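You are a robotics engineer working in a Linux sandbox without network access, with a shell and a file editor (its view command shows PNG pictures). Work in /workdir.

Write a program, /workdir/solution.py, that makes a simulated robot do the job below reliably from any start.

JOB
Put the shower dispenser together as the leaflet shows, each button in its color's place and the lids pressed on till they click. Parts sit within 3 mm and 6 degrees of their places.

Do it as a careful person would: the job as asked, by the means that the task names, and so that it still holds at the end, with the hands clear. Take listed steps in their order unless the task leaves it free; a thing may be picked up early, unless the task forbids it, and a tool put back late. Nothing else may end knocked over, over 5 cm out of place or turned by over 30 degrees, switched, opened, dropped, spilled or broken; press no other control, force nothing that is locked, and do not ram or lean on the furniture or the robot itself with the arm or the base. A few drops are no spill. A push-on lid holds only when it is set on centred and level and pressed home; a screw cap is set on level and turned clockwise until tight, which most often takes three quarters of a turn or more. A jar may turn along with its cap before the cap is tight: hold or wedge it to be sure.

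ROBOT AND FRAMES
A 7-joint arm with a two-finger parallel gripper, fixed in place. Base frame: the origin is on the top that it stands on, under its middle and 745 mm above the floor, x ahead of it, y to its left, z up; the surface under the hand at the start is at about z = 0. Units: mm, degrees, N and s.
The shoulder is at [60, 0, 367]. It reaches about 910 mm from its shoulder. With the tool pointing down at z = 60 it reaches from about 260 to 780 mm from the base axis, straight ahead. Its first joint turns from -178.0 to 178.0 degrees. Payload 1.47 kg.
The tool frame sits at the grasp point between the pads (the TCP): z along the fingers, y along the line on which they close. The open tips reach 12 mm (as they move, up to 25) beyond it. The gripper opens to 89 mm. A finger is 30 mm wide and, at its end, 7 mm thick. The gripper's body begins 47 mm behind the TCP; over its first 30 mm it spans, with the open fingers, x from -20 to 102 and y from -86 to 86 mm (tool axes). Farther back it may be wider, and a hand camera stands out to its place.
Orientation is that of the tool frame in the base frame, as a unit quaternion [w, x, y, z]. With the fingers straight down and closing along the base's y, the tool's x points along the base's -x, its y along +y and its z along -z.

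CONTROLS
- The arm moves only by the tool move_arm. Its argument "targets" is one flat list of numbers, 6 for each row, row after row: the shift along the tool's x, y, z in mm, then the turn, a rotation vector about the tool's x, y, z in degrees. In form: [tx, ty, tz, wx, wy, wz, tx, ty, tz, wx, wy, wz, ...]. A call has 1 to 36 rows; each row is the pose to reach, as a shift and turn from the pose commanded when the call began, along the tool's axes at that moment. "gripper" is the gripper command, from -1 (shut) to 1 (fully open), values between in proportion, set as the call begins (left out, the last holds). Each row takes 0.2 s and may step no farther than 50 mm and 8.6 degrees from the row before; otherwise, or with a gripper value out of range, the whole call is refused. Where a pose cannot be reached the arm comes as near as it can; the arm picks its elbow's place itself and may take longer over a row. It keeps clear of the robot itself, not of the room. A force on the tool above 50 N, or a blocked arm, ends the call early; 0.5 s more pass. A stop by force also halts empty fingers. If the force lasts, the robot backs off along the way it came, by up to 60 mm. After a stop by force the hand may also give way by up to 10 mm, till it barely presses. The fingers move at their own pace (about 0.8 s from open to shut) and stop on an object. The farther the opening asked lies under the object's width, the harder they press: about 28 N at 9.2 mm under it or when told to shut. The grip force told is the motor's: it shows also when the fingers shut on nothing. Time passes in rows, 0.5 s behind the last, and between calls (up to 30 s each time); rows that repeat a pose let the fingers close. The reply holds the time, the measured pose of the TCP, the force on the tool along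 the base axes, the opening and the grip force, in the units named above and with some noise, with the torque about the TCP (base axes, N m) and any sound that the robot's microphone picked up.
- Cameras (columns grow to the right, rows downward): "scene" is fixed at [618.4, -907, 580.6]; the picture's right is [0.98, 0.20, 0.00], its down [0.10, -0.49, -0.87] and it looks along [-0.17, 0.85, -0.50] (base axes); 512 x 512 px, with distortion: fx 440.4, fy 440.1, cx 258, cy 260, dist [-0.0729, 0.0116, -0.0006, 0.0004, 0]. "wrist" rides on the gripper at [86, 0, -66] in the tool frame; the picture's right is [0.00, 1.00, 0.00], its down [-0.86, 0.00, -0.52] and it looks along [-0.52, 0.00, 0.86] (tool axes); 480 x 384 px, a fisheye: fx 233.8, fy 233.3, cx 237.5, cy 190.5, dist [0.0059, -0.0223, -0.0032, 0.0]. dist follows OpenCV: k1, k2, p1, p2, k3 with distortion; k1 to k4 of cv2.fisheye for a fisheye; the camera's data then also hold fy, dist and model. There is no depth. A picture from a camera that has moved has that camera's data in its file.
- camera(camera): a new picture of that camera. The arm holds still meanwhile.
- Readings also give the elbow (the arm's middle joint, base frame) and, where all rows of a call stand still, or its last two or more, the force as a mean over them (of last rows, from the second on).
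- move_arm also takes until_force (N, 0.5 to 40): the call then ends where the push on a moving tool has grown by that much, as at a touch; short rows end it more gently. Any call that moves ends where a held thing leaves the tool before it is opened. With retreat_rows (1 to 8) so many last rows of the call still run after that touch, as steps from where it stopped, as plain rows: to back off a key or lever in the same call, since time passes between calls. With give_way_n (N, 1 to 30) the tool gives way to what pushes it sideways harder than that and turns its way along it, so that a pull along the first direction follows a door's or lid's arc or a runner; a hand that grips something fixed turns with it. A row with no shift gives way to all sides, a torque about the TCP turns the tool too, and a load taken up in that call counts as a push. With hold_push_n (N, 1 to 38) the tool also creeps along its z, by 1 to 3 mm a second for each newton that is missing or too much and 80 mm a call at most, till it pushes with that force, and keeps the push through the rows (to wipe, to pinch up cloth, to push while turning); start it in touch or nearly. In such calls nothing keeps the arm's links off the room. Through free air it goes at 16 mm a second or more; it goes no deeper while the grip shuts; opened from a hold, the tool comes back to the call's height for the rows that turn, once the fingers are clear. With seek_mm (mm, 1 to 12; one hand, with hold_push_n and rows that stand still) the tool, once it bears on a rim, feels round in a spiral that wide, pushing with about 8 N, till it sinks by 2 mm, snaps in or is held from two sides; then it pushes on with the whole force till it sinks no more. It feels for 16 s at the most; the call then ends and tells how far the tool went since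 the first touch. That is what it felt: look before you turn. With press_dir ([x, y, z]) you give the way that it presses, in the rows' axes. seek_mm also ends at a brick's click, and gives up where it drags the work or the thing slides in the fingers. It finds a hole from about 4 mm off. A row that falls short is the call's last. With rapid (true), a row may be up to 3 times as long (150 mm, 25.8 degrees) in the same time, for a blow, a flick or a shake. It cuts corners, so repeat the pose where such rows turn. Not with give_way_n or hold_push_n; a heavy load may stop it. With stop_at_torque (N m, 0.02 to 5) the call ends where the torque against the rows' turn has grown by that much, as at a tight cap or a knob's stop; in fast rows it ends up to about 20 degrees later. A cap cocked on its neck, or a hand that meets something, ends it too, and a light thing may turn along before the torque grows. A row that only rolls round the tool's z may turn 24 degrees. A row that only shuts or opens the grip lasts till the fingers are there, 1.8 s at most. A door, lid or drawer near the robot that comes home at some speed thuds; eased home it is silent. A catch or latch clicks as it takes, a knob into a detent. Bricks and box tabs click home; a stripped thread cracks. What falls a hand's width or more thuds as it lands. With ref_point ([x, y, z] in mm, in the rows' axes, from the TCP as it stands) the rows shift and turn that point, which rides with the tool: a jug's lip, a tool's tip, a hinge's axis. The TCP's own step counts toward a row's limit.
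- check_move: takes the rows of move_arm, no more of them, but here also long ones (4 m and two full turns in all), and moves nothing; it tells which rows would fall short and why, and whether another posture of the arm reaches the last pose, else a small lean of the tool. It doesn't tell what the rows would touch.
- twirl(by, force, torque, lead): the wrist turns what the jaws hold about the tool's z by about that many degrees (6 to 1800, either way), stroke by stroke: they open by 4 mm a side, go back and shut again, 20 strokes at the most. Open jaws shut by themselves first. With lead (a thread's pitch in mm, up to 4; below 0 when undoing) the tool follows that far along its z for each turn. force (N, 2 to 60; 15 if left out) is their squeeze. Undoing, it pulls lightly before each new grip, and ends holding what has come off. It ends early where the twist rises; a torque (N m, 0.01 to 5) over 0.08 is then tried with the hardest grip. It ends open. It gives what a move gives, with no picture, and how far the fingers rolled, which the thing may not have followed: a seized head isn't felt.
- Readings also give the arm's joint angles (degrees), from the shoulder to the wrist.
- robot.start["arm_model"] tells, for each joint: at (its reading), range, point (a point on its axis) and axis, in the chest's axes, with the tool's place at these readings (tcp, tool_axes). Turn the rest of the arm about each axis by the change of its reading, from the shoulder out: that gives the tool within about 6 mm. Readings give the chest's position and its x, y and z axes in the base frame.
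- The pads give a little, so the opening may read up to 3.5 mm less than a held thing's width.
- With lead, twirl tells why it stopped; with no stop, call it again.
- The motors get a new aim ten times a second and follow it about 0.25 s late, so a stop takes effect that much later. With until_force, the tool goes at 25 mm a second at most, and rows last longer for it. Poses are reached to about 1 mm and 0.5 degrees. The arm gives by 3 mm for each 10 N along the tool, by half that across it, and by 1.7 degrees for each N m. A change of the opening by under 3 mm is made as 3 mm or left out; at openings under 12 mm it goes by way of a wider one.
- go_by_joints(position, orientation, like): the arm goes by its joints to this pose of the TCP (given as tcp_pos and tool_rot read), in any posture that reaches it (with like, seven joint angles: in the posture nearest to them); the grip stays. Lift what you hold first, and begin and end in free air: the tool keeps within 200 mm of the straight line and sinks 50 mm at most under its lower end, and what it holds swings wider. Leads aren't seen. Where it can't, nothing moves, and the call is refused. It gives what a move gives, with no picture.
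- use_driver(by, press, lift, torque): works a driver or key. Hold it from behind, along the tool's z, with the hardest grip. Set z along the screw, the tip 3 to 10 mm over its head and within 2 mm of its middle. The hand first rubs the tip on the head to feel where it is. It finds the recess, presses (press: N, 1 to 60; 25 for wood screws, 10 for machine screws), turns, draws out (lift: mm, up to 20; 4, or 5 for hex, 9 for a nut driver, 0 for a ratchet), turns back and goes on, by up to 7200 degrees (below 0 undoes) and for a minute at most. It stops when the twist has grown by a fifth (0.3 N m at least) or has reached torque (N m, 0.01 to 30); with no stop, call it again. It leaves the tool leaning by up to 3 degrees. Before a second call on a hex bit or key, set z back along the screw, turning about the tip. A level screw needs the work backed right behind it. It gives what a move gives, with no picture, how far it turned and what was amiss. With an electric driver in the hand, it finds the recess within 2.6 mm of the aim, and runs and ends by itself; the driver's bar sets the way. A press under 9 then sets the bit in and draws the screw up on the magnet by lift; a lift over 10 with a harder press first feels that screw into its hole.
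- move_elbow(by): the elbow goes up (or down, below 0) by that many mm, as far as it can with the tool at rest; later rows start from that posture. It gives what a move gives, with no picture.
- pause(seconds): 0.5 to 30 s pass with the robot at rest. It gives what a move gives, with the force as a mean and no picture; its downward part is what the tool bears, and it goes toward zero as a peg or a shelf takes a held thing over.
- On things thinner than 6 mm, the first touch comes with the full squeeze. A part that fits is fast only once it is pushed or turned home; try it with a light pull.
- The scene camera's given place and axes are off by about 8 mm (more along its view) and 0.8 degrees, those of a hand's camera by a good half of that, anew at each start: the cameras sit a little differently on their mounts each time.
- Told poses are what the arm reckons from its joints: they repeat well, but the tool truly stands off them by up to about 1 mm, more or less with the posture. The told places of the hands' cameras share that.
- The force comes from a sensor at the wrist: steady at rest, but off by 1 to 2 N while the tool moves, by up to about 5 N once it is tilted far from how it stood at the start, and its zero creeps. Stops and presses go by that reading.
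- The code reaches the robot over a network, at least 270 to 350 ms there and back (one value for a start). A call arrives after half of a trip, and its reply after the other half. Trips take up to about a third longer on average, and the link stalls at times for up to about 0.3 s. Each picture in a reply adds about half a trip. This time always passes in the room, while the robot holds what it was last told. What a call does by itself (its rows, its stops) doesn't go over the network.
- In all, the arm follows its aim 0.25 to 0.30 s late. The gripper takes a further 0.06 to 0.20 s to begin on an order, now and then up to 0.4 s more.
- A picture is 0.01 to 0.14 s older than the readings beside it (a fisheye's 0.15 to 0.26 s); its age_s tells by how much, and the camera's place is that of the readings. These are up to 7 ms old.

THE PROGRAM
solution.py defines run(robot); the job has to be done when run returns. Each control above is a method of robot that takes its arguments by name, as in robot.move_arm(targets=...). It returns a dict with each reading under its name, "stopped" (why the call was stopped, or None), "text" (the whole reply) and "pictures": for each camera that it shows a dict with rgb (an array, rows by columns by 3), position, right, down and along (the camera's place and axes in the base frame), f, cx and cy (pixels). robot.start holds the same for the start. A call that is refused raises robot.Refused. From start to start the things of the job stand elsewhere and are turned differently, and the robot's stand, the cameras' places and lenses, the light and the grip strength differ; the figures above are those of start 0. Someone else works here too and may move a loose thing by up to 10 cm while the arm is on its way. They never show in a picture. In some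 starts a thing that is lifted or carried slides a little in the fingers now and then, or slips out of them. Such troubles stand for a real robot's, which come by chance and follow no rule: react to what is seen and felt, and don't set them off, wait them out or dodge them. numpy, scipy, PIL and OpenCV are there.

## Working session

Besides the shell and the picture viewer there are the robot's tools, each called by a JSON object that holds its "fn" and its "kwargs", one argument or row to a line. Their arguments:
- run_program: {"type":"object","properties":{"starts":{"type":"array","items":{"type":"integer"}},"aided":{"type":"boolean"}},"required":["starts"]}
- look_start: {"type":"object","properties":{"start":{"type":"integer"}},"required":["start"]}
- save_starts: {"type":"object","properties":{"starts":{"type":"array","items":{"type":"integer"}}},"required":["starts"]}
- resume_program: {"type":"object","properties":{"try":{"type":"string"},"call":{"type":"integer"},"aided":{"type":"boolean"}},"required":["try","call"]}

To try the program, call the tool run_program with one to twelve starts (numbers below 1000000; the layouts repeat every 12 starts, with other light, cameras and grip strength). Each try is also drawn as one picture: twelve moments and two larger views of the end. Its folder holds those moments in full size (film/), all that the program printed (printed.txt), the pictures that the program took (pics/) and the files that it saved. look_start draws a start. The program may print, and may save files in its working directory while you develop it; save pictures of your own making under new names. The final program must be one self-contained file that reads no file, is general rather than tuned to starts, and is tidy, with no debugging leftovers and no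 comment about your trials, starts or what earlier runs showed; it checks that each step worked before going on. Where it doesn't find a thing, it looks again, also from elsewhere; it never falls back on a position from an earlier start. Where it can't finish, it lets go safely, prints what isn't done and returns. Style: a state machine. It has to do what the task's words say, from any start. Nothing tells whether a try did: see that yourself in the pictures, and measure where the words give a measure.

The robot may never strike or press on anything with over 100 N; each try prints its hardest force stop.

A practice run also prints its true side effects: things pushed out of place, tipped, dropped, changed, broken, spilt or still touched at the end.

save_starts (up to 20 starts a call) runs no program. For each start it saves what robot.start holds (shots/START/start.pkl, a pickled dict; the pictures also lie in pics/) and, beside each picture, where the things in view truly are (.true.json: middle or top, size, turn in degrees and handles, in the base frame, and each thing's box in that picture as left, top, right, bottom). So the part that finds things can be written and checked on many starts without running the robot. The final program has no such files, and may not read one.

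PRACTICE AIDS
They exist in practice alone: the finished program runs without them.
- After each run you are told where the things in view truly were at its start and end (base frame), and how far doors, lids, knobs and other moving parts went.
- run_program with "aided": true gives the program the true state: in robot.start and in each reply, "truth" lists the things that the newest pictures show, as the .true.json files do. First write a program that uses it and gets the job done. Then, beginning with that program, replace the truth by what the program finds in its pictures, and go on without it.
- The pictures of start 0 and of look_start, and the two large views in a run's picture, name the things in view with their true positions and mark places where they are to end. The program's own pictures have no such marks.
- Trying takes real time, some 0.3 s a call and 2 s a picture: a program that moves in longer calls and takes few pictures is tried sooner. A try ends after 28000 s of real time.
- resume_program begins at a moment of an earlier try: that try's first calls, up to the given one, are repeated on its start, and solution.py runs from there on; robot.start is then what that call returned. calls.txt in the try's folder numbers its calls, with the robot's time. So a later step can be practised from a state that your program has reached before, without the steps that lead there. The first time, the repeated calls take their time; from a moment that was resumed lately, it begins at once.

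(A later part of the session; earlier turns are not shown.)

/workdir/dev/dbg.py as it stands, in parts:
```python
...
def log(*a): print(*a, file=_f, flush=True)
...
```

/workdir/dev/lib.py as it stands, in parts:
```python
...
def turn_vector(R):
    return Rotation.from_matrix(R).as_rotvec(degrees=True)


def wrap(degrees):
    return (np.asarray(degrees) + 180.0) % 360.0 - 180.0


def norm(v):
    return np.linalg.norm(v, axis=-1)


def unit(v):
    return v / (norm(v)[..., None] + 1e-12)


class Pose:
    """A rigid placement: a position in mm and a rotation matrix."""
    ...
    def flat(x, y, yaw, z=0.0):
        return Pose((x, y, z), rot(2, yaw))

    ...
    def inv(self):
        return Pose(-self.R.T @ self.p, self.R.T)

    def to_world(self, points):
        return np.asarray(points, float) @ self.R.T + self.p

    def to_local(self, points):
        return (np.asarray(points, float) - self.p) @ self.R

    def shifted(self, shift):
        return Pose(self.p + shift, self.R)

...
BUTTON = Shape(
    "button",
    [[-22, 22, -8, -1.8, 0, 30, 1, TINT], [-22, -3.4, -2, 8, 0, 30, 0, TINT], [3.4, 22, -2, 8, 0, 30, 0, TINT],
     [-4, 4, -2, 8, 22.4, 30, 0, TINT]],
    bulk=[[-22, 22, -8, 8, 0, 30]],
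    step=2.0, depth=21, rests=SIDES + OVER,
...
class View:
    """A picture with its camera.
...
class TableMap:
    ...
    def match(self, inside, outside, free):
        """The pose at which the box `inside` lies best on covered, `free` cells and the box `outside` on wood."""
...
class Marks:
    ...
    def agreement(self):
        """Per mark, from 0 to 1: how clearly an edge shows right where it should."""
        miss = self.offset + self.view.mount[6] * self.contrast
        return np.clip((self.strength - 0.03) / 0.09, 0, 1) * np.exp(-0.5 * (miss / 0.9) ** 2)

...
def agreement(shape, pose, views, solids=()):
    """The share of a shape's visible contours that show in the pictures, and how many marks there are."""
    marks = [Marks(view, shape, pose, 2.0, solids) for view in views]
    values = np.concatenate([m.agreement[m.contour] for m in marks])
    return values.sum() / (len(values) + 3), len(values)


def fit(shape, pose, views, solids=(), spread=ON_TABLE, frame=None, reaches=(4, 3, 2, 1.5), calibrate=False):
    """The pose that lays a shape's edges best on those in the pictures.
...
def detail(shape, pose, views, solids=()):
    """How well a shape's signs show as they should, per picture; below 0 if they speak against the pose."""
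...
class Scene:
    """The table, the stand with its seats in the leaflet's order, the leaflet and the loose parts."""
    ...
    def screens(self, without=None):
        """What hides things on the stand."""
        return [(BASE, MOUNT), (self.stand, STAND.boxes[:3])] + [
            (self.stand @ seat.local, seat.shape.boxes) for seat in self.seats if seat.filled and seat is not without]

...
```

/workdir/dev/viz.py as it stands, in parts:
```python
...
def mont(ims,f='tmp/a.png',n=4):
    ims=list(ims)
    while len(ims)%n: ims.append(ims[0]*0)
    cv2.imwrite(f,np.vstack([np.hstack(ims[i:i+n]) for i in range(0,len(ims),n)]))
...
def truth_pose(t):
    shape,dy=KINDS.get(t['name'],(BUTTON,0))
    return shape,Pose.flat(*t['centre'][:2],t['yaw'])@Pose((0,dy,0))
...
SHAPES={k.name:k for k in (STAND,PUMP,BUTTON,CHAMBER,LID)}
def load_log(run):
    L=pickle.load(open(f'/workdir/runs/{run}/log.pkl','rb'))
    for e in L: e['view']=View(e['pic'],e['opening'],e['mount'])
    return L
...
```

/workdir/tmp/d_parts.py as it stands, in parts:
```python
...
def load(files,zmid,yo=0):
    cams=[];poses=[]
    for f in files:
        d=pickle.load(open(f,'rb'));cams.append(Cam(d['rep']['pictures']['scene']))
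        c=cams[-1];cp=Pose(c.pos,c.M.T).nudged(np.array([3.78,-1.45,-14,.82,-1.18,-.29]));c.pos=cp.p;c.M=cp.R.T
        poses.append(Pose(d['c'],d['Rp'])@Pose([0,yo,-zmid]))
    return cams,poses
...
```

View /workdir/tmp/a.png

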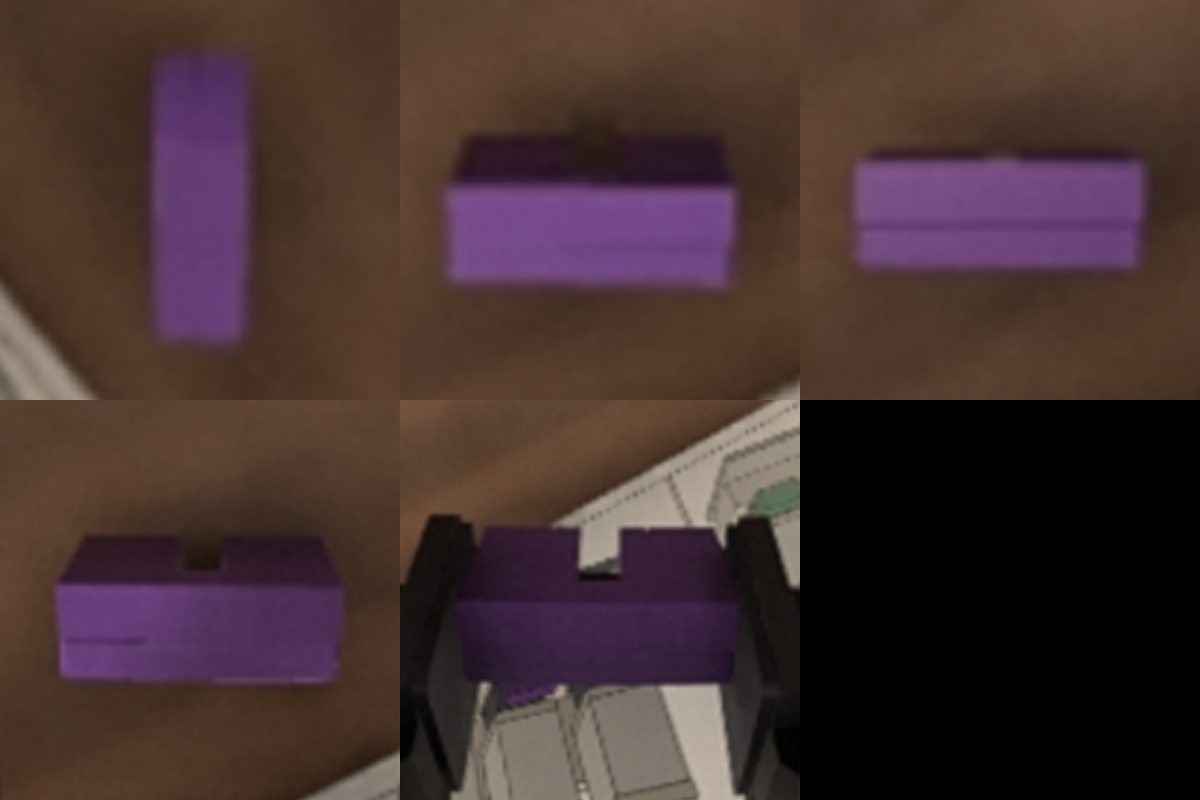

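```bash
cd /workdir && export OMP_NUM_THREADS=1 && cat > dev/t46.py <<'E'
from viz import *
import sys
for d in sorted(sum([glob.glob(f'/workdir/runs/{a}*') for a in sys.argv[1:]],[])):
    run=d.split('/')[-1]; out=[]
    try: L=pickle.load(open(d+'/log.pkl','rb'))
    except Exception: continue
    for e in L:
        if e['load'] and e['load'][0]=='button' and e['where'][0]=='carry':
            v=View(e['pic'],e['opening'],e['mount']); p=v.tool@Pose(*e['load'][1]); q=p@Pose.flat(0,0,180)
            out.append(f"{detail(BUTTON,p,[v])-detail(BUTTON,q,[v]):+.1f}({unit(p.to_local(v.eye))[1]:+.1f})")
    print(run,*out)
E
python dev/t46.py 025 026 027 029 030
cat > dev/t47.py <<'E'
from viz import *
import sys
L=load_log(sys.argv[1]); lo,hi=map(int,sys.argv[2:4])
for e in L:
    if lo<=e['n']<=hi and e['stand']:
        st=Pose(*e['stand']); v=e['view']; b=e['load'] and v.tool@Pose(*e['load'][1])
        print(e['n'],e['where'][0][:6],[(t['name'][:3],*st.to_local(t['centre']).round(1).tolist(),round(wrap(t['yaw']-st.yaw))) for t in e['truth'] if t['name']!='dispenser stand' and abs(st.to_local(t['centre'])[0]-float(sys.argv[4]))<30 and abs(st.to_local(t['centre'])[1])<80], b and st.to_local(b.to_world([0,0,15])))
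E
python dev/t47.py 030_start37 391 720 0
```

```text
025_start12 +4.2(-0.5) +4.0(-0.5) +4.0(-0.5) +4.0(-0.5) +4.0(-0.5) +4.0(-0.5) +4.0(-0.5) +4.0(-0.5) +4.0(-0.5) +4.0(-0.5) +2.9(-0.5) +2.8(-0.5) +4.0(-0.5) +4.0(-0.5) +4.2(-0.5) +2.3(-0.5) +4.0(-0.5) +3.8(-0.5)
025_start14 +5.4(-0.5) -0.3(-0.5) +4.0(-0.5) +4.0(-0.5) +0.4(-0.5) +0.0(-0.5) +4.0(-0.5) +0.6(-0.5) +4.0(-0.5) +0.0(-0.5) -0.4(-0.5) +4.0(-0.5) +4.0(-0.5) +0.9(-0.5)
025_start15 +3.9(+0.7) +4.0(-0.5) +4.0(-0.5) +2.5(-0.5) +4.0(-0.5) +4.0(-0.5) +5.0(-0.7) +4.0(-0.7) +4.0(-0.7) +4.0(-0.7) +4.0(-0.7) +4.0(-0.7) +4.0(-0.7) +4.0(-0.7) +4.0(-0.7)
025_start17 +2.5(-0.6) +4.0(-0.8) +4.0(-0.8) +2.5(-0.8) +4.0(-0.8) +2.8(-0.8) +3.8(-0.8) +4.1(-0.8) +4.0(-0.8) +4.0(-0.8) +4.0(-0.8) +4.0(-0.8) +4.0(-0.8) +3.8(-0.8) +3.8(-0.8) +4.0(-0.8) +3.5(-0.8) +4.0(-0.8)
025_start18 -2.0(-0.2) +5.4(+0.4) +5.5(+0.4) +6.0(+0.4) +5.1(+0.4) -1.0(+0.4) +5.9(+0.4) -2.0(+0.4) +5.9(+0.4) +5.4(+0.4) -2.0(+0.4) +4.9(+0.4) +5.6(+0.4) +5.7(+0.4) +5.1(+0.4) +6.0(+0.4) +5.5(+0.4)
025_start19 +4.0(-0.5) +4.0(-0.5) +4.0(-0.5) +4.0(-0.5) +4.0(-0.5) +4.0(-0.5) -0.1(-0.5) +0.0(-0.5) +4.0(-0.5) +0.0(-0.5) +4.1(-0.5) +3.8(-0.5) +0.0(-0.2) +2.3(-0.8) +3.6(-0.8)
026_start12 +4.0(-0.5) +3.9(-0.5) +4.5(-0.5)
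026_start13 +1.7(-0.4) +1.7(-0.8) +4.0(+0.4)
026_start16 +3.1(+0.5) +4.0(-0.8) +4.0(-0.5) +0.2(-0.8)
026_start20 +4.0(-0.5) +4.0(-0.8) +0.0(-0.2)
026_start21 +4.0(-0.4) +1.2(-0.4) -0.1(-0.2) +4.2(-0.8)
026_start22 +4.0(-0.8) +0.0(+0.0) +2.0(-0.5) +4.0(+0.9) +2.7(-0.5)
027_start23
027_start28 +6.0(+0.5) +5.1(-0.6) +4.0(-0.8)
027_start29 +1.9(-0.7) +4.0(-0.8) +2.4(-0.7) +4.0(-0.8) +3.6(-0.8)
027_start30 +0.0(-0.2) +4.0(-0.7) +4.5(-0.7) +1.7(-0.7)
027_start33 +4.0(-0.4) +2.6(-0.6) +4.0(-0.8)
027_start34 +3.6(-0.8) +4.0(-0.4) -4.0(-0.9) +4.0(-0.5)
029_start23
029_start25 +2.2(-0.5) +4.3(-0.8) +2.0(-0.5)
029_start26 +4.6(-0.5)
029_start27 +4.0(+0.7) +4.0(-0.7) +2.0(-0.5)
029_start35
029_start46 +4.0(-0.8) +2.9(-0.5) +1.1(-0.5)
030_start23 -0.4(-0.2) +4.0(-0.5) +2.0(-0.5)
030_start26 +4.0(-0.5) +4.0(-0.9) +3.7(-0.7) +4.1(-0.5)
030_start35 +4.7(-0.5) +4.0(-0.5) +2.0(-0.5)
030_start37 +0.4(-0.4) +4.8(-0.8) -4.2(-0.4) +4.0(-0.8) +4.0(-0.6) +4.0(-0.9)
030_start46 +4.0(-0.8) +3.0(-0.5) +2.7(-0.5)
030_start47 -1.3(-0.2) +4.0(-0.5) +4.6(-0.5)
391 sight_ [('pum', 0.3, -1.2, 71.0, 0), ('pur', 0.6, -34.2, 150.0, -180)] [  0.68 -34.36 149.99]
394 sight_ [('pum', 0.3, -1.2, 71.0, 0), ('pur', 0.5, -35.2, 106.0, -180)] [ -0.18 -35.38 106.43]
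405 sight_ [('pum', 1.3, -1.2, 72.0, -1), ('pur', 0.6, -34.2, 106.0, -180)] [  0.51 -34.96 106.72]
414 sight_ [('pum', 1.3, -1.2, 72.0, -1), ('pur', 1.6, -33.3, 105.0, -180)] [  0.89 -34.95 105.87]
424 sight_ [('pum', 0.3, -1.2, 72.0, 0), ('pur', 0.6, -34.2, 106.0, -180)] [ -0.05 -35.13 106.61]
434 sight_ [('pum', 1.3, -1.2, 72.0, 0), ('pur', 1.6, -33.3, 106.0, -180)] [  1.   -34.59 106.71]
445 sight_ [('pum', 1.3, -1.2, 72.0, -1), ('pur', 0.5, -35.2, 106.0, -180)] [  0.56 -35.7  106.38]
457 sight_ [('pum', 1.3, -1.2, 72.0, 0), ('pur', 1.6, -33.3, 106.0, -180)] [  1.17 -34.75 106.9 ]
474 recove [('pum', 1.3, -1.2, 72.0, -1)] None
477 look_f [('pum', 1.3, -1.2, 72.0, -1)] None
479 look_f [('pum', 1.3, -1.2, 72.0, -1)] None
481 look_f [('pum', 1.3, -1.2, 72.0, -1)] None
483 look_f [('pum', 1.3, -1.2, 72.0, -1)] None
485 look_f [('pum', 1.3, -1.2, 72.0, -1)] None
487 look_f [('pum', 1.3, -1.2, 72.0, -1)] None
489 look_f [('pum', 1.5, -1.2, 72.0, -1)] None
491 look_f [('pum', 1.5, -1.2, 72.0, -1)] None
495 pick [('pum', 1.5, -1.2, 72.0, -1)] None
498 pick [('pum', 1.5, -1.2, 72.0, -1)] None
503 carry [('pum', 1.5, -1.2, 72.0, -1)] [   8.77 -263.21  134.86]
511 sight_ [('pum', 1.5, -1.2, 72.0, -1), ('pur', 1.7, -35.2, 150.0, 0)] [  0.06 -34.65 149.97]
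514 sight_ [('pum', 1.5, -1.2, 72.0, -1), ('pur', 1.7, -35.2, 105.0, 0)] [  0.19 -35.16 105.85]
528 sight_ [('pum', 1.5, -1.2, 72.0, 0), ('pur', 1.7, -35.2, 107.0, 0)] [  0.38 -34.63 106.97]
538 sight_ [('pum', 1.5, -1.2, 72.0, 0), ('pur', 1.8, -34.2, 107.0, 0)] [  0.89 -34.17 107.12]
552 sight_ [('pum', 1.4, -2.2, 71.0, 0), ('pur', 1.8, -34.2, 107.0, 0)] [  0.63 -34.63 107.19]
562 sight_ [('pum', 1.5, -1.2, 72.0, -1), ('pur', 1.8, -34.2, 107.0, 0)] [  0.19 -34.4  107.57]
573 sight_ [('pum', 1.5, -1.2, 72.0, 1), ('pur', 1.8, -34.2, 107.0, 0)] [  0.57 -34.7  107.07]
587 sight_ [('pum', 1.4, -2.2, 71.0, 0), ('pur', 0.7, -35.2, 106.0, 0)] [ -0.04 -35.07 106.49]
605 recove [('pum', 1.5, -1.2, 72.0, -1)] None
610 look_f [('pum', 1.5, -1.2, 72.0, -1)] None
612 look_f [('pum', 1.5, -1.2, 72.0, -1)] None
614 look_f [('pum', 1.5, -1.2, 72.0, -1)] None
616 look_f [('pum', 1.5, -1.2, 72.0, -1)] None
618 look_f [('pum', 1.5, -1.2, 72.0, -1)] None
620 look_f [('pum', 1.5, -1.2, 72.0, -1)] None
622 look_f [('pum', 1.3, -1.1, 72.0, -1)] None
624 look_f [('pum', 1.3, -1.1, 72.0, -1)] None
628 pick [('pum', 1.3, -1.1, 72.0, -1)] None
631 pick [('pum', 1.3, -1.1, 72.0, -1)] None
636 carry [('pum', 1.3, -1.1, 72.0, -1)] [ -21.51 -259.62  135.01]
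638 sight_ [('pum', 1.3, -1.1, 72.0, -1), ('pur', 0.6, -34.1, 149.0, 0)] [  0.64 -34.46 150.4 ]
641 sight_ [('pum', 1.3, -1.1, 72.0, -1), ('pur', 0.6, -34.1, 105.0, 0)] [ -0.09 -34.75 106.68]
651 recove [('pum', 1.3, -1.1, 72.0, -1)] None
655 look_f [('pum', 1.3, -1.1, 72.0, -1)] None
657 look_f [('pum', 1.3, -1.1, 72.0, -1)] None
659 look_f [('pum', 1.3, -1.1, 72.0, -1)] None
661 look_f [('pum', 1.3, -1.1, 72.0, -1)] None
663 look_f [('pum', 1.3, -1.1, 72.0, -1)] None
665 look_f [('pum', 1.3, -1.1, 72.0, -1)] None
667 look_f [('pum', 1.2, -1.1, 72.0, -1)] None
669 look_f [('pum', 1.2, -1.1, 72.0, -1)] None
672 pick [('pum', 1.2, -1.1, 72.0, -1)] None
675 pick [('pum', 1.2, -1.1, 72.0, -1)] None
680 carry [('pum', 1.2, -1.1, 72.0, -1)] [ -23.73 -261.11  134.75]
682 sight_ [('pum', 1.2, -1.1, 72.0, -1), ('pur', 1.4, -35.1, 149.0, 0)] [  0.47 -34.4  150.51]
685 sight_ [('pum', 1.2, -1.1, 72.0, -1), ('pur', 1.0, -43.1, 109.0, 0)] [ -0.14 -35.04 106.28]
701 verify [('pum', -2.1, -46.0, 53.0, -26), ('pur', -2.2, -48.0, 20.0, -26)] None
703 recove [('pum', -2.1, -46.0, 53.0, -26), ('pur', -2.2, -48.0, 20.0, -26)] None
707 look_f [('pum', -2.1, -46.0, 53.0, -26), ('pur', -2.2, -48.0, 20.0, -26)] None
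709 look_f [('pum', -2.1, -46.0, 53.0, -26), ('pur', -2.2, -48.0, 20.0, -26)] None
711 look_f [('pum', -2.1, -46.0, 53.0, -26), ('pur', -2.2, -48.0, 20.0, -26)] None
713 look_f [('pum', -2.1, -46.0, 53.0, -26), ('pur', -2.2, -48.0, 20.0, -26)] None
715 look_f [('pum', -2.1, -46.0, 53.0, -26), ('pur', -2.2, -48.0, 20.0, -26)] None
717 look_f [('pum', -2.1, -46.0, 53.0, -26), ('pur', -2.2, -48.0, 20.0, -26)] None
719 look_f [('pum', -2.1, -46.1, 53.0, -26), ('pur', -2.2, -48.1, 20.0, -26)] None
```

```bash
cd /workdir && export OMP_NUM_THREADS=1 && sed -n 955,997p runs/030_start37/log.txt | cut -c1-130; cat > dev/t48.py <<'E'
from viz import *
import sys
run=sys.argv[1]; ns=list(map(int,sys.argv[2:])); L=load_log(run); ims=[]
for e in L:
    if e['n'] in ns:
        v=e['view']; ims.append(cv2.resize(v.rgb[:,:,::-1],None,fx=1.5,fy=1.5,interpolation=cv2.INTER_CUBIC))
mont(ims,n=2)
E
python dev/t48.py 030_start37 641 682 685 701
```

```text
   #672 look 131 ['pick', 'run']
     locate button agree 0.95/85 at [339.4 -20.    0.4] rot [-0. -0.] yaw 134.8
   #674 1146s move_arm  -> [344.2 -16.   67.2] F[-0.1  0.5 -0.4] w60.1 
   #675 look 132 ['pick', 'run']
     locate button agree 0.83/85 at [339.5 -19.9   0.8] rot [-0. -0.] yaw 134.9
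   #676 1147s move_arm  -> [345.4 -13.7  60.1] F[-0.4  0.3 -0.9] w60.1 
   #677 1150s move_arm {'until_force': 7} -> [344.8 -15.1  33.5] F[-0.5  0.5 -0.6] w60.1 
   #678 1152s move_arm {'gripper': -1.0} -> [344.7 -15.   33.6] F[-0.4  0.4 -0.7] w44.0 
   #679 1154s move_arm  -> [344.8 -14.2 151.9] F[ 0.2  0.9 -1.1] w44.0 
carry t=1154 button middle button
   #680 look 133 ['carry', 'run']
     trial button agree 0.93/41 at [339.6 -19.7 119.5] rot [ 0.8 -0. ] yaw 134.8
     held  [ 9.8 -0.1 31.7] [29.   0.2 -0. ]
   #681 1158s go_by_joints  -> [352.  200.6 167.7] F[ 0.   0.3 -0.3] w44.0  q [-36, -12, 61, 156, 69, 40, 55]
insert t=1158 button middle button
   #682 look 134 ['sight_seat', 'insert']
     trial button agree 0.53/41 at [352.  206.6 135.4] rot [-2.3  0.2] yaw 2.7
     held SLID [ 6.4  0.  38.8] [35. -0.  0.]
     sight_seat stand agree 0.66/178 at [349.6 241.7   0.7] rot [0. 0.] yaw 3.2
   #684 1161s move_arm  -> [352.3 189.8 126.5] F[-0.3  0.4 -0.4] w44.0 
   #685 look 135 ['sight_seat', 'insert']
     trial button agree 0.80/44 at [351.4 207.4  91. ] rot [-1.1  0. ] yaw 3.1
     held  [ 6.3  0.  39.2] [36. -0. -0.]
     sight_seat stand agree 0.62/163 at [349.2 240.8   0.8] rot [0. 0.] yaw 3.3
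   #686 1163s move_arm  -> [352.4 189.6 117.9] F[ 0.   0.4 -0.3] w44.0 
   #687 1164s move_arm  -> [352.4 189.6 117.9] F[-0.1  0.7 -0.4] w44.0 
   #688 1166s move_arm  -> [352.1 189.6 116.9] F[-0.1  0.2 -0.3] w44.0 
   #689 1168s move_arm  -> [352.3 189.7 115.3] F[ 0.1  0.3 -0.4] w44.0 
   #690 1169s move_arm  -> [352.2 189.5 113.6] F[ 0.   0.5 -0.3] w44.0 
   #691 1170s move_arm  -> [352.1 189.5 112.3] F[-0.2  0.4 -0.2] w44.0 
   #692 1172s move_arm  -> [352.1 189.4 110. ] F[-0.3  0.7 -0.2] w44.0 
   #693 1173s move_arm  -> [352.1 189.3 106.6] F[-0.2  0.3 -0.5] w44.0 
   #694 1175s move_arm  -> [352.1 189.4 102.5] F[-0.3  0.4  0. ] w44.0 
   #695 1176s move_arm  -> [351.8 189.3  98.7] F[ 0.   0.7 -0.3] w44.0 
   #696 1178s move_arm  -> [352.1 189.4  94.4] F[-0.1  0.5 -0.4] w44.0 
   #697 1179s move_arm  -> [352.1 189.5  92.6] F[ 0.1  0.6 -0.6] w44.0 
   #698 1181s move_arm  -> [352.2 189.5  92.6] F[ 0.1  0.4 -0.3] w44.0 
   #699 1183s move_arm {'gripper': 0.34983127109111356} -> [352.2 189.5  92.6] F[-0.2  0.5 -0.1] w60.5 
   #700 1185s move_arm  -> [352.2 189.4 167.2] F[ 0.2  0.5 -0.2] w60.1 
verify t=1185 button middle button
   #701 look 136 ['verify', 'run']
     seated button agree 0.24/85 at [352.9 207.5  57.5] rot [-0.   0.2] yaw 2.8
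SETBACK the middle button does not show in its place
```

View /workdir/tmp/a.png

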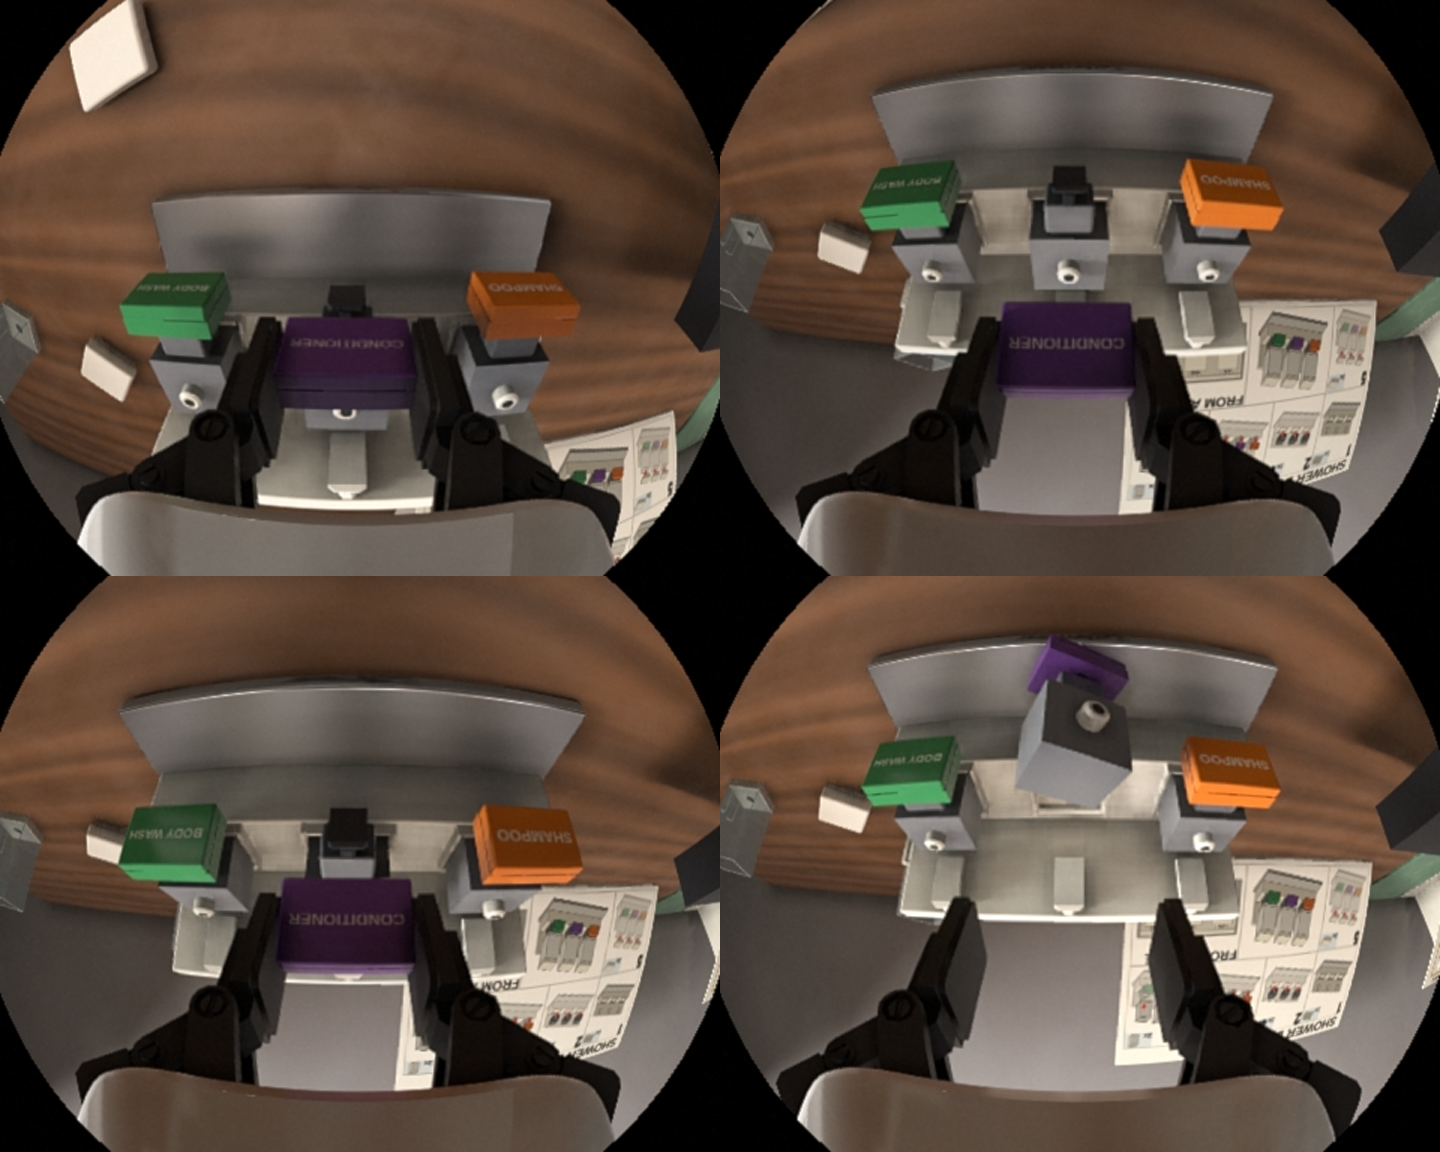

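```bash
cd /workdir && export OMP_NUM_THREADS=1 && cat > dev/mkheld.py <<'E'
from viz import *
import sys
# dataset of in-hand pictures: nominal grasp, truth displacement
D=[]
for d in sorted(sum([glob.glob(f'/workdir/runs/{a}*') for a in sys.argv[1:]],[])):
    run=d.split('/')[-1]
    try: L=pickle.load(open(d+'/log.pkl','rb'))
    except Exception: continue
    nominal=None; k=0
    for e in L:
        if not e['load']: nominal=None; continue
        if e['where'][0]=='carry' or nominal is None: nominal=e['load'][1]; k+=1
        if e['where'][0] not in('carry','sight_seat'): continue
        v=View(e['pic'],e['opening'],e['mount']); sh=SHAPES[e['load'][0]]; p=v.tool@Pose(*nominal)
        c=p.to_world(sh.middle); t=[t for t in e['truth'] or [] if t['name']!='leaflet' and truth_pose(t)[0] is sh and norm(np.array(t['centre'])-c)<25]
        D.append(dict(run=run,k=k,n=e['n'],pic=e['pic'],opening=e['opening'],mount=e['mount'],shape=sh.name,nominal=nominal,stand=e['stand'],filled=e['filled'],where=e['where'][0],
            d=(np.array(t[0]['centre'])-c) if t else None, R=v.tool.R))
pickle.dump(D,open('/workdir/tmp/held.pkl','wb')); print(len(D),sum(x['d'] is not None for x in D))
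import itertools
for key,g in itertools.groupby(D,lambda x:(x['run'],x['k'])):
    g=list(g); ds=[x['d'] for x in g if x['d'] is not None]
    if ds and max(norm(d) for d in ds)>2.6:
        R=g[0]['R']; print(key[0][:3],key[0][9:],g[0]['n'],g[0]['shape'],f'lean {np.degrees(np.arcsin(-R[2,0])):.0f}',*['-' if x['d'] is None else '(%.0f %.0f %.0f)'%tuple(x['d']@x['R']) for x in g][:7])
E
python dev/mkheld.py 026 027 029 030
```

```text
849 849
026 12 195 button lean -15 (0 1 1) (-0 0 4) (-0 0 4)
026 12 498 lid lean -0 (0 0 1) (-0 -1 5) (-0 0 6)
026 13 224 button lean 15 (0 1 1) (2 1 2) (1 1 1)
026 13 271 button lean -15 (-1 0 1) (-2 -1 2) (-2 -0 1)
026 16 78 pump lean -15 (0 -1 2) (0 -0 3) (-0 -0 3)
026 20 228 button lean 15 (3 -0 0) (3 -0 0) (2 -0 1)
026 21 148 pump lean 15 (2 -1 1) (3 0 1) (2 1 -0)
027 23 184 pump lean -15 (2 -0 0) (1 -0 3)
027 23 213 pump lean -15 (-1 -1 0) (-3 -0 6)
027 29 179 pump lean -15 (-0 -1 -1) (-1 -1 3) (-1 -1 4)
027 29 811 lid lean 0 (-0 -0 0) (3 -1 6)
029 23 97 pump lean 15 (0 1 0) (1 -0 3) (1 -0 2)
029 25 74 pump lean -0 (1 -1 -0) (-0 0 6) (-0 -0 6)
029 25 298 button lean -15 (0 0 1) (-0 -0 3) (-0 -0 3)
029 25 578 chamber lean -30 (1 -1 1) (-1 1 3) (-1 1 3) (-5 1 9)
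029 25 738 lid lean 0 (1 -0 0) (1 -0 4) (1 0 4)
030 23 151 pump lean -15 (-1 0 -1) (-1 -0 6) (-1 -1 6)
030 26 127 pump lean -0 (-1 1 6) (0 0 9) (-0 -0 9) (1 -0 8) (0 -0 8)
030 26 314 button lean 0 (1 -0 4) (0 0 4) (1 0 4)
030 26 633 lid lean 0 (1 -0 0) (-0 -0 7) (1 -0 7)
030 35 45 pump lean 0 (0 -0 -0) (1 -0 2) (2 -0 3)
030 35 308 button lean -15 (-0 0 0) (-0 -0 3) (-0 0 4)
030 37 123 pump lean 15 (3 -0 -0) (1 0 1) (2 1 1)
030 46 165 button lean 15 (3 -0 0) (2 -1 0) (2 -1 1)
```

```bash
cd /workdir && export OMP_NUM_THREADS=1 && cat > dev/t49.py <<'E'
from viz import *
import re
D=pickle.load(open('tmp/held.pkl','rb')); out={}
logs={}
for x in D:
    if x['where']!='carry': continue
    if x['run'] not in logs:
        mv={}
        for l in open(f"runs/{x['run']}/log.txt"):
            m=re.match(r'   #(\d+) \d+s move_arm (.*?) -> \[(.*?)\] F\[(.*?)\]',l)
            if m: mv[int(m[1])]=np.array(m[3].split(),float)
        L=pickle.load(open(f"runs/{x['run']}/log.pkl",'rb')); logs[x['run']]=mv,{e['n']:e['part'] for e in L}
    mv,parts=logs[x['run']]
    if norm(x['d'])>4 or x['n']-2 not in mv: continue
    nom=Pose(*x['nominal']); tool=Pose(*parts[x['n']][1])@nom.inv(); miss=mv[x['n']-2]-tool.p
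    lean=int(round(np.degrees(np.arcsin(-tool.R[2,0]))/15)*15)
    out.setdefault((x['shape'],lean),[]).append(np.r_[x['d']@x['R'],-miss@x['R'],turn_vector(tool.R.T@x['R'])[1]])
A=[]
for k in sorted(out):
    a=np.array(out[k]); A.append(a); print(k,len(a),a.mean(0),a.std(0))
A=np.vstack(A); print(A.mean(0),A.std(0),(A[:,:3]-A[:,3:6]).std(0), np.corrcoef(A[:,0],A[:,3])[0,1],np.corrcoef(A[:,2],A[:,5])[0,1])
E
python dev/t49.py
```

```text
('button', -60) 1 [-0.84  0.62 -1.78  0.29  0.3  -0.1  -0.03] [0. 0. 0. 0. 0. 0. 0.]
('button', -30) 5 [-0.4  -0.31  0.22  0.01  0.02  0.09 -0.17] [0.5  0.48 0.51 0.23 0.46 0.33 0.13]
('button', -15) 35 [ 0.07  0.22  0.6  -0.01  0.07  0.13 -0.01] [0.68 0.49 0.5  0.39 0.34 0.27 0.14]
('button', 0) 10 [ 0.43  0.02  0.09  0.22 -0.04  0.02 -0.01] [0.79 0.35 0.31 0.44 0.25 0.35 0.17]
('button', 15) 17 [ 1.4   0.01  0.23  0.    0.    0.2  -0.  ] [0.76 0.48 0.59 0.38 0.38 0.3  0.12]
('button', 30) 4 [ 0.85  0.38  0.41  0.24 -0.25 -0.04  0.16] [0.57 0.62 0.37 0.37 0.34 0.38 0.15]
('chamber', -30) 4 [ 0.01 -0.22  0.03  0.38 -0.34 -0.25 -0.07] [0.44 0.37 0.85 0.31 0.57 0.32 0.08]
('chamber', -15) 7 [ 0.15  0.12  0.21  0.22 -0.11 -0.1  -0.11] [0.81 0.28 0.79 0.46 0.35 0.49 0.11]
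('chamber', 0) 30 [0.27 0.01 0.24 0.05 0.09 0.16 0.  ] [0.76 0.58 0.7  0.43 0.33 0.4  0.2 ]
('chamber', 15) 16 [ 0.62 -0.14  0.35  0.26  0.14  0.11 -0.05] [1.01 0.51 0.65 0.42 0.41 0.44 0.13]
('chamber', 30) 1 [ 0.69 -0.06  0.62  0.06 -0.91  0.57 -0.02] [0. 0. 0. 0. 0. 0. 0.]
('lid', 0) 53 [ 0.37 -0.03  0.4  -0.03 -0.04  0.13 -0.06] [0.81 0.54 0.56 0.44 0.35 0.42 0.17]
('lid', 15) 2 [ 1.45  0.46  0.36 -0.11 -0.3  -0.37  0.12] [0.36 0.18 0.21 0.29 0.23 0.19 0.16]
('pump', -45) 1 [-0.84  0.21  0.07  0.29  0.02 -0.03  0.05] [0. 0. 0. 0. 0. 0. 0.]
('pump', -15) 23 [-0.   -0.06  0.51 -0.05  0.06  0.15 -0.03] [0.97 0.41 0.67 0.42 0.38 0.32 0.23]
('pump', 0) 32 [ 0.18  0.14  0.47 -0.08 -0.05  0.   -0.03] [0.79 0.63 0.67 0.42 0.43 0.35 0.19]
('pump', 15) 19 [ 0.47  0.05  0.31  0.03  0.09  0.1  -0.02] [0.91 0.46 0.69 0.43 0.37 0.36 0.13]
('pump', 30) 2 [ 1.24  0.1   1.11  0.27  0.31  0.35 -0.07] [0.2  0.1  0.57 0.08 0.49 0.34 0.19]
[ 0.34  0.04  0.38  0.03  0.01  0.1  -0.03] [0.88 0.52 0.64 0.43 0.38 0.38 0.17] [0.78 0.64 0.55] 0.4786080485232324 0.5143578629356755
```

```bash
cd /workdir && export OMP_NUM_THREADS=1 && cat > dev/t50.py <<'E'
from viz import *
import sys
D=pickle.load(open('tmp/held.pkl','rb')); part=int(sys.argv[1]); out=[]
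sc=Scene(); SP=np.array([0.8,0.3,0.8,0.5,1.5,0.3])
for i,x in enumerate(D):
    if i%2!=part: continue
    v=View(x['pic'],x['opening'],x['mount']); sh=SHAPES[x['shape']]; held=Pose(*x['nominal']); sc.stand=Pose(*x['stand'])
    for s,f in zip(sc.seats,x['filled']): s.filled=f
    solids=sc.screens(); pads=v.tool@Pose((0,0,12)); res=[]
    for s in (0,2,4,6,8,10,12.5,15):
        pose=fit(sh,(v.tool@held).shifted(-s*Z),[v],solids,spread=SP,frame=pads,reaches=(3,2,1.5))
        share,count=agreement(sh,pose,[v],solids)
        res.append([share*count,count,*(pose.to_world(sh.middle)-(v.tool@held).to_world(sh.middle))])
    out.append((i,np.array(res)))
pickle.dump(out,open(f'tmp/held{part}.pkl','wb'))
E
python dev/t50.py 0 & python dev/t50.py 1; wait
cat > dev/t51.py <<'E'
from viz import *
D=pickle.load(open('tmp/held.pkl','rb')); R=dict(pickle.load(open('tmp/held0.pkl','rb'))+pickle.load(open('tmp/held1.pkl','rb')))
for a,b,c in ((1.25,3,.5),(1.15,2,.5),(1.1,2,.45),(1.0,3,.45),(1.4,3,.5)):
    E=[];bad=[]
    for i,x in enumerate(D):
        r=R[i]; k=r[:,0].argmax()
        if not r[k,0]>max(a*r[0,0]+b,c*r[k,1]): k=0
        e=r[k,2:]-x['d']; E.append(e)
        if abs(e[2])>2.7 or norm(e[:2])>3: bad.append(f"{x['run'][:3]}.{x['run'][9:]}#{x['n']} {x['shape']} ln{np.degrees(np.arcsin(-x['R'][2,0])):.0f} true{x['d'][2]:.0f} est{r[k,4]:.0f} xy{norm(e[:2]):.1f} {r[:,0].round().astype(int)}/{r[0,1]:.0f}")
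    E=np.array(E); print(a,b,c,'rms',np.sqrt((E**2).mean(0)),len(bad))
    if a in(1.15,): print(*bad,sep='\n')
print('nominal rms',np.sqrt((np.array([x['d'] for x in D])**2).mean(0)))
E
python dev/t51.py
```

```text
1.25 3 0.5 rms [0.6  0.59 0.98] 6
1.15 2 0.5 rms [0.6  0.59 0.98] 6
026.12#509 lid ln-3 true-6 est-3 xy0.6 [ 5 45 35 35 21  6  9  9]/46
026.16#83 pump ln-15 true-3 est0 xy0.7 [89 89 56 43 42 38 34 30]/109
026.16#86 pump ln-15 true-3 est0 xy0.6 [82 78 62 43 47 41 36 33]/110
026.16#157 pump ln-0 true-2 est1 xy0.5 [104  66  55  51  45  39  34  26]/121
026.16#273 button ln-16 true-2 est1 xy0.7 [46 26 14 12  8  6  6  4]/64
027.29#825 lid ln1 true-6 est-0 xy3.2 [ 6  5  5 23 19 17 16  2]/63
1.1 2 0.45 rms [0.6  0.59 0.96] 6
1.0 3 0.45 rms [0.6  0.59 0.97] 6
1.4 3 0.5 rms [0.6  0.59 1.13] 11
nominal rms [0.7  0.71 1.39]
```

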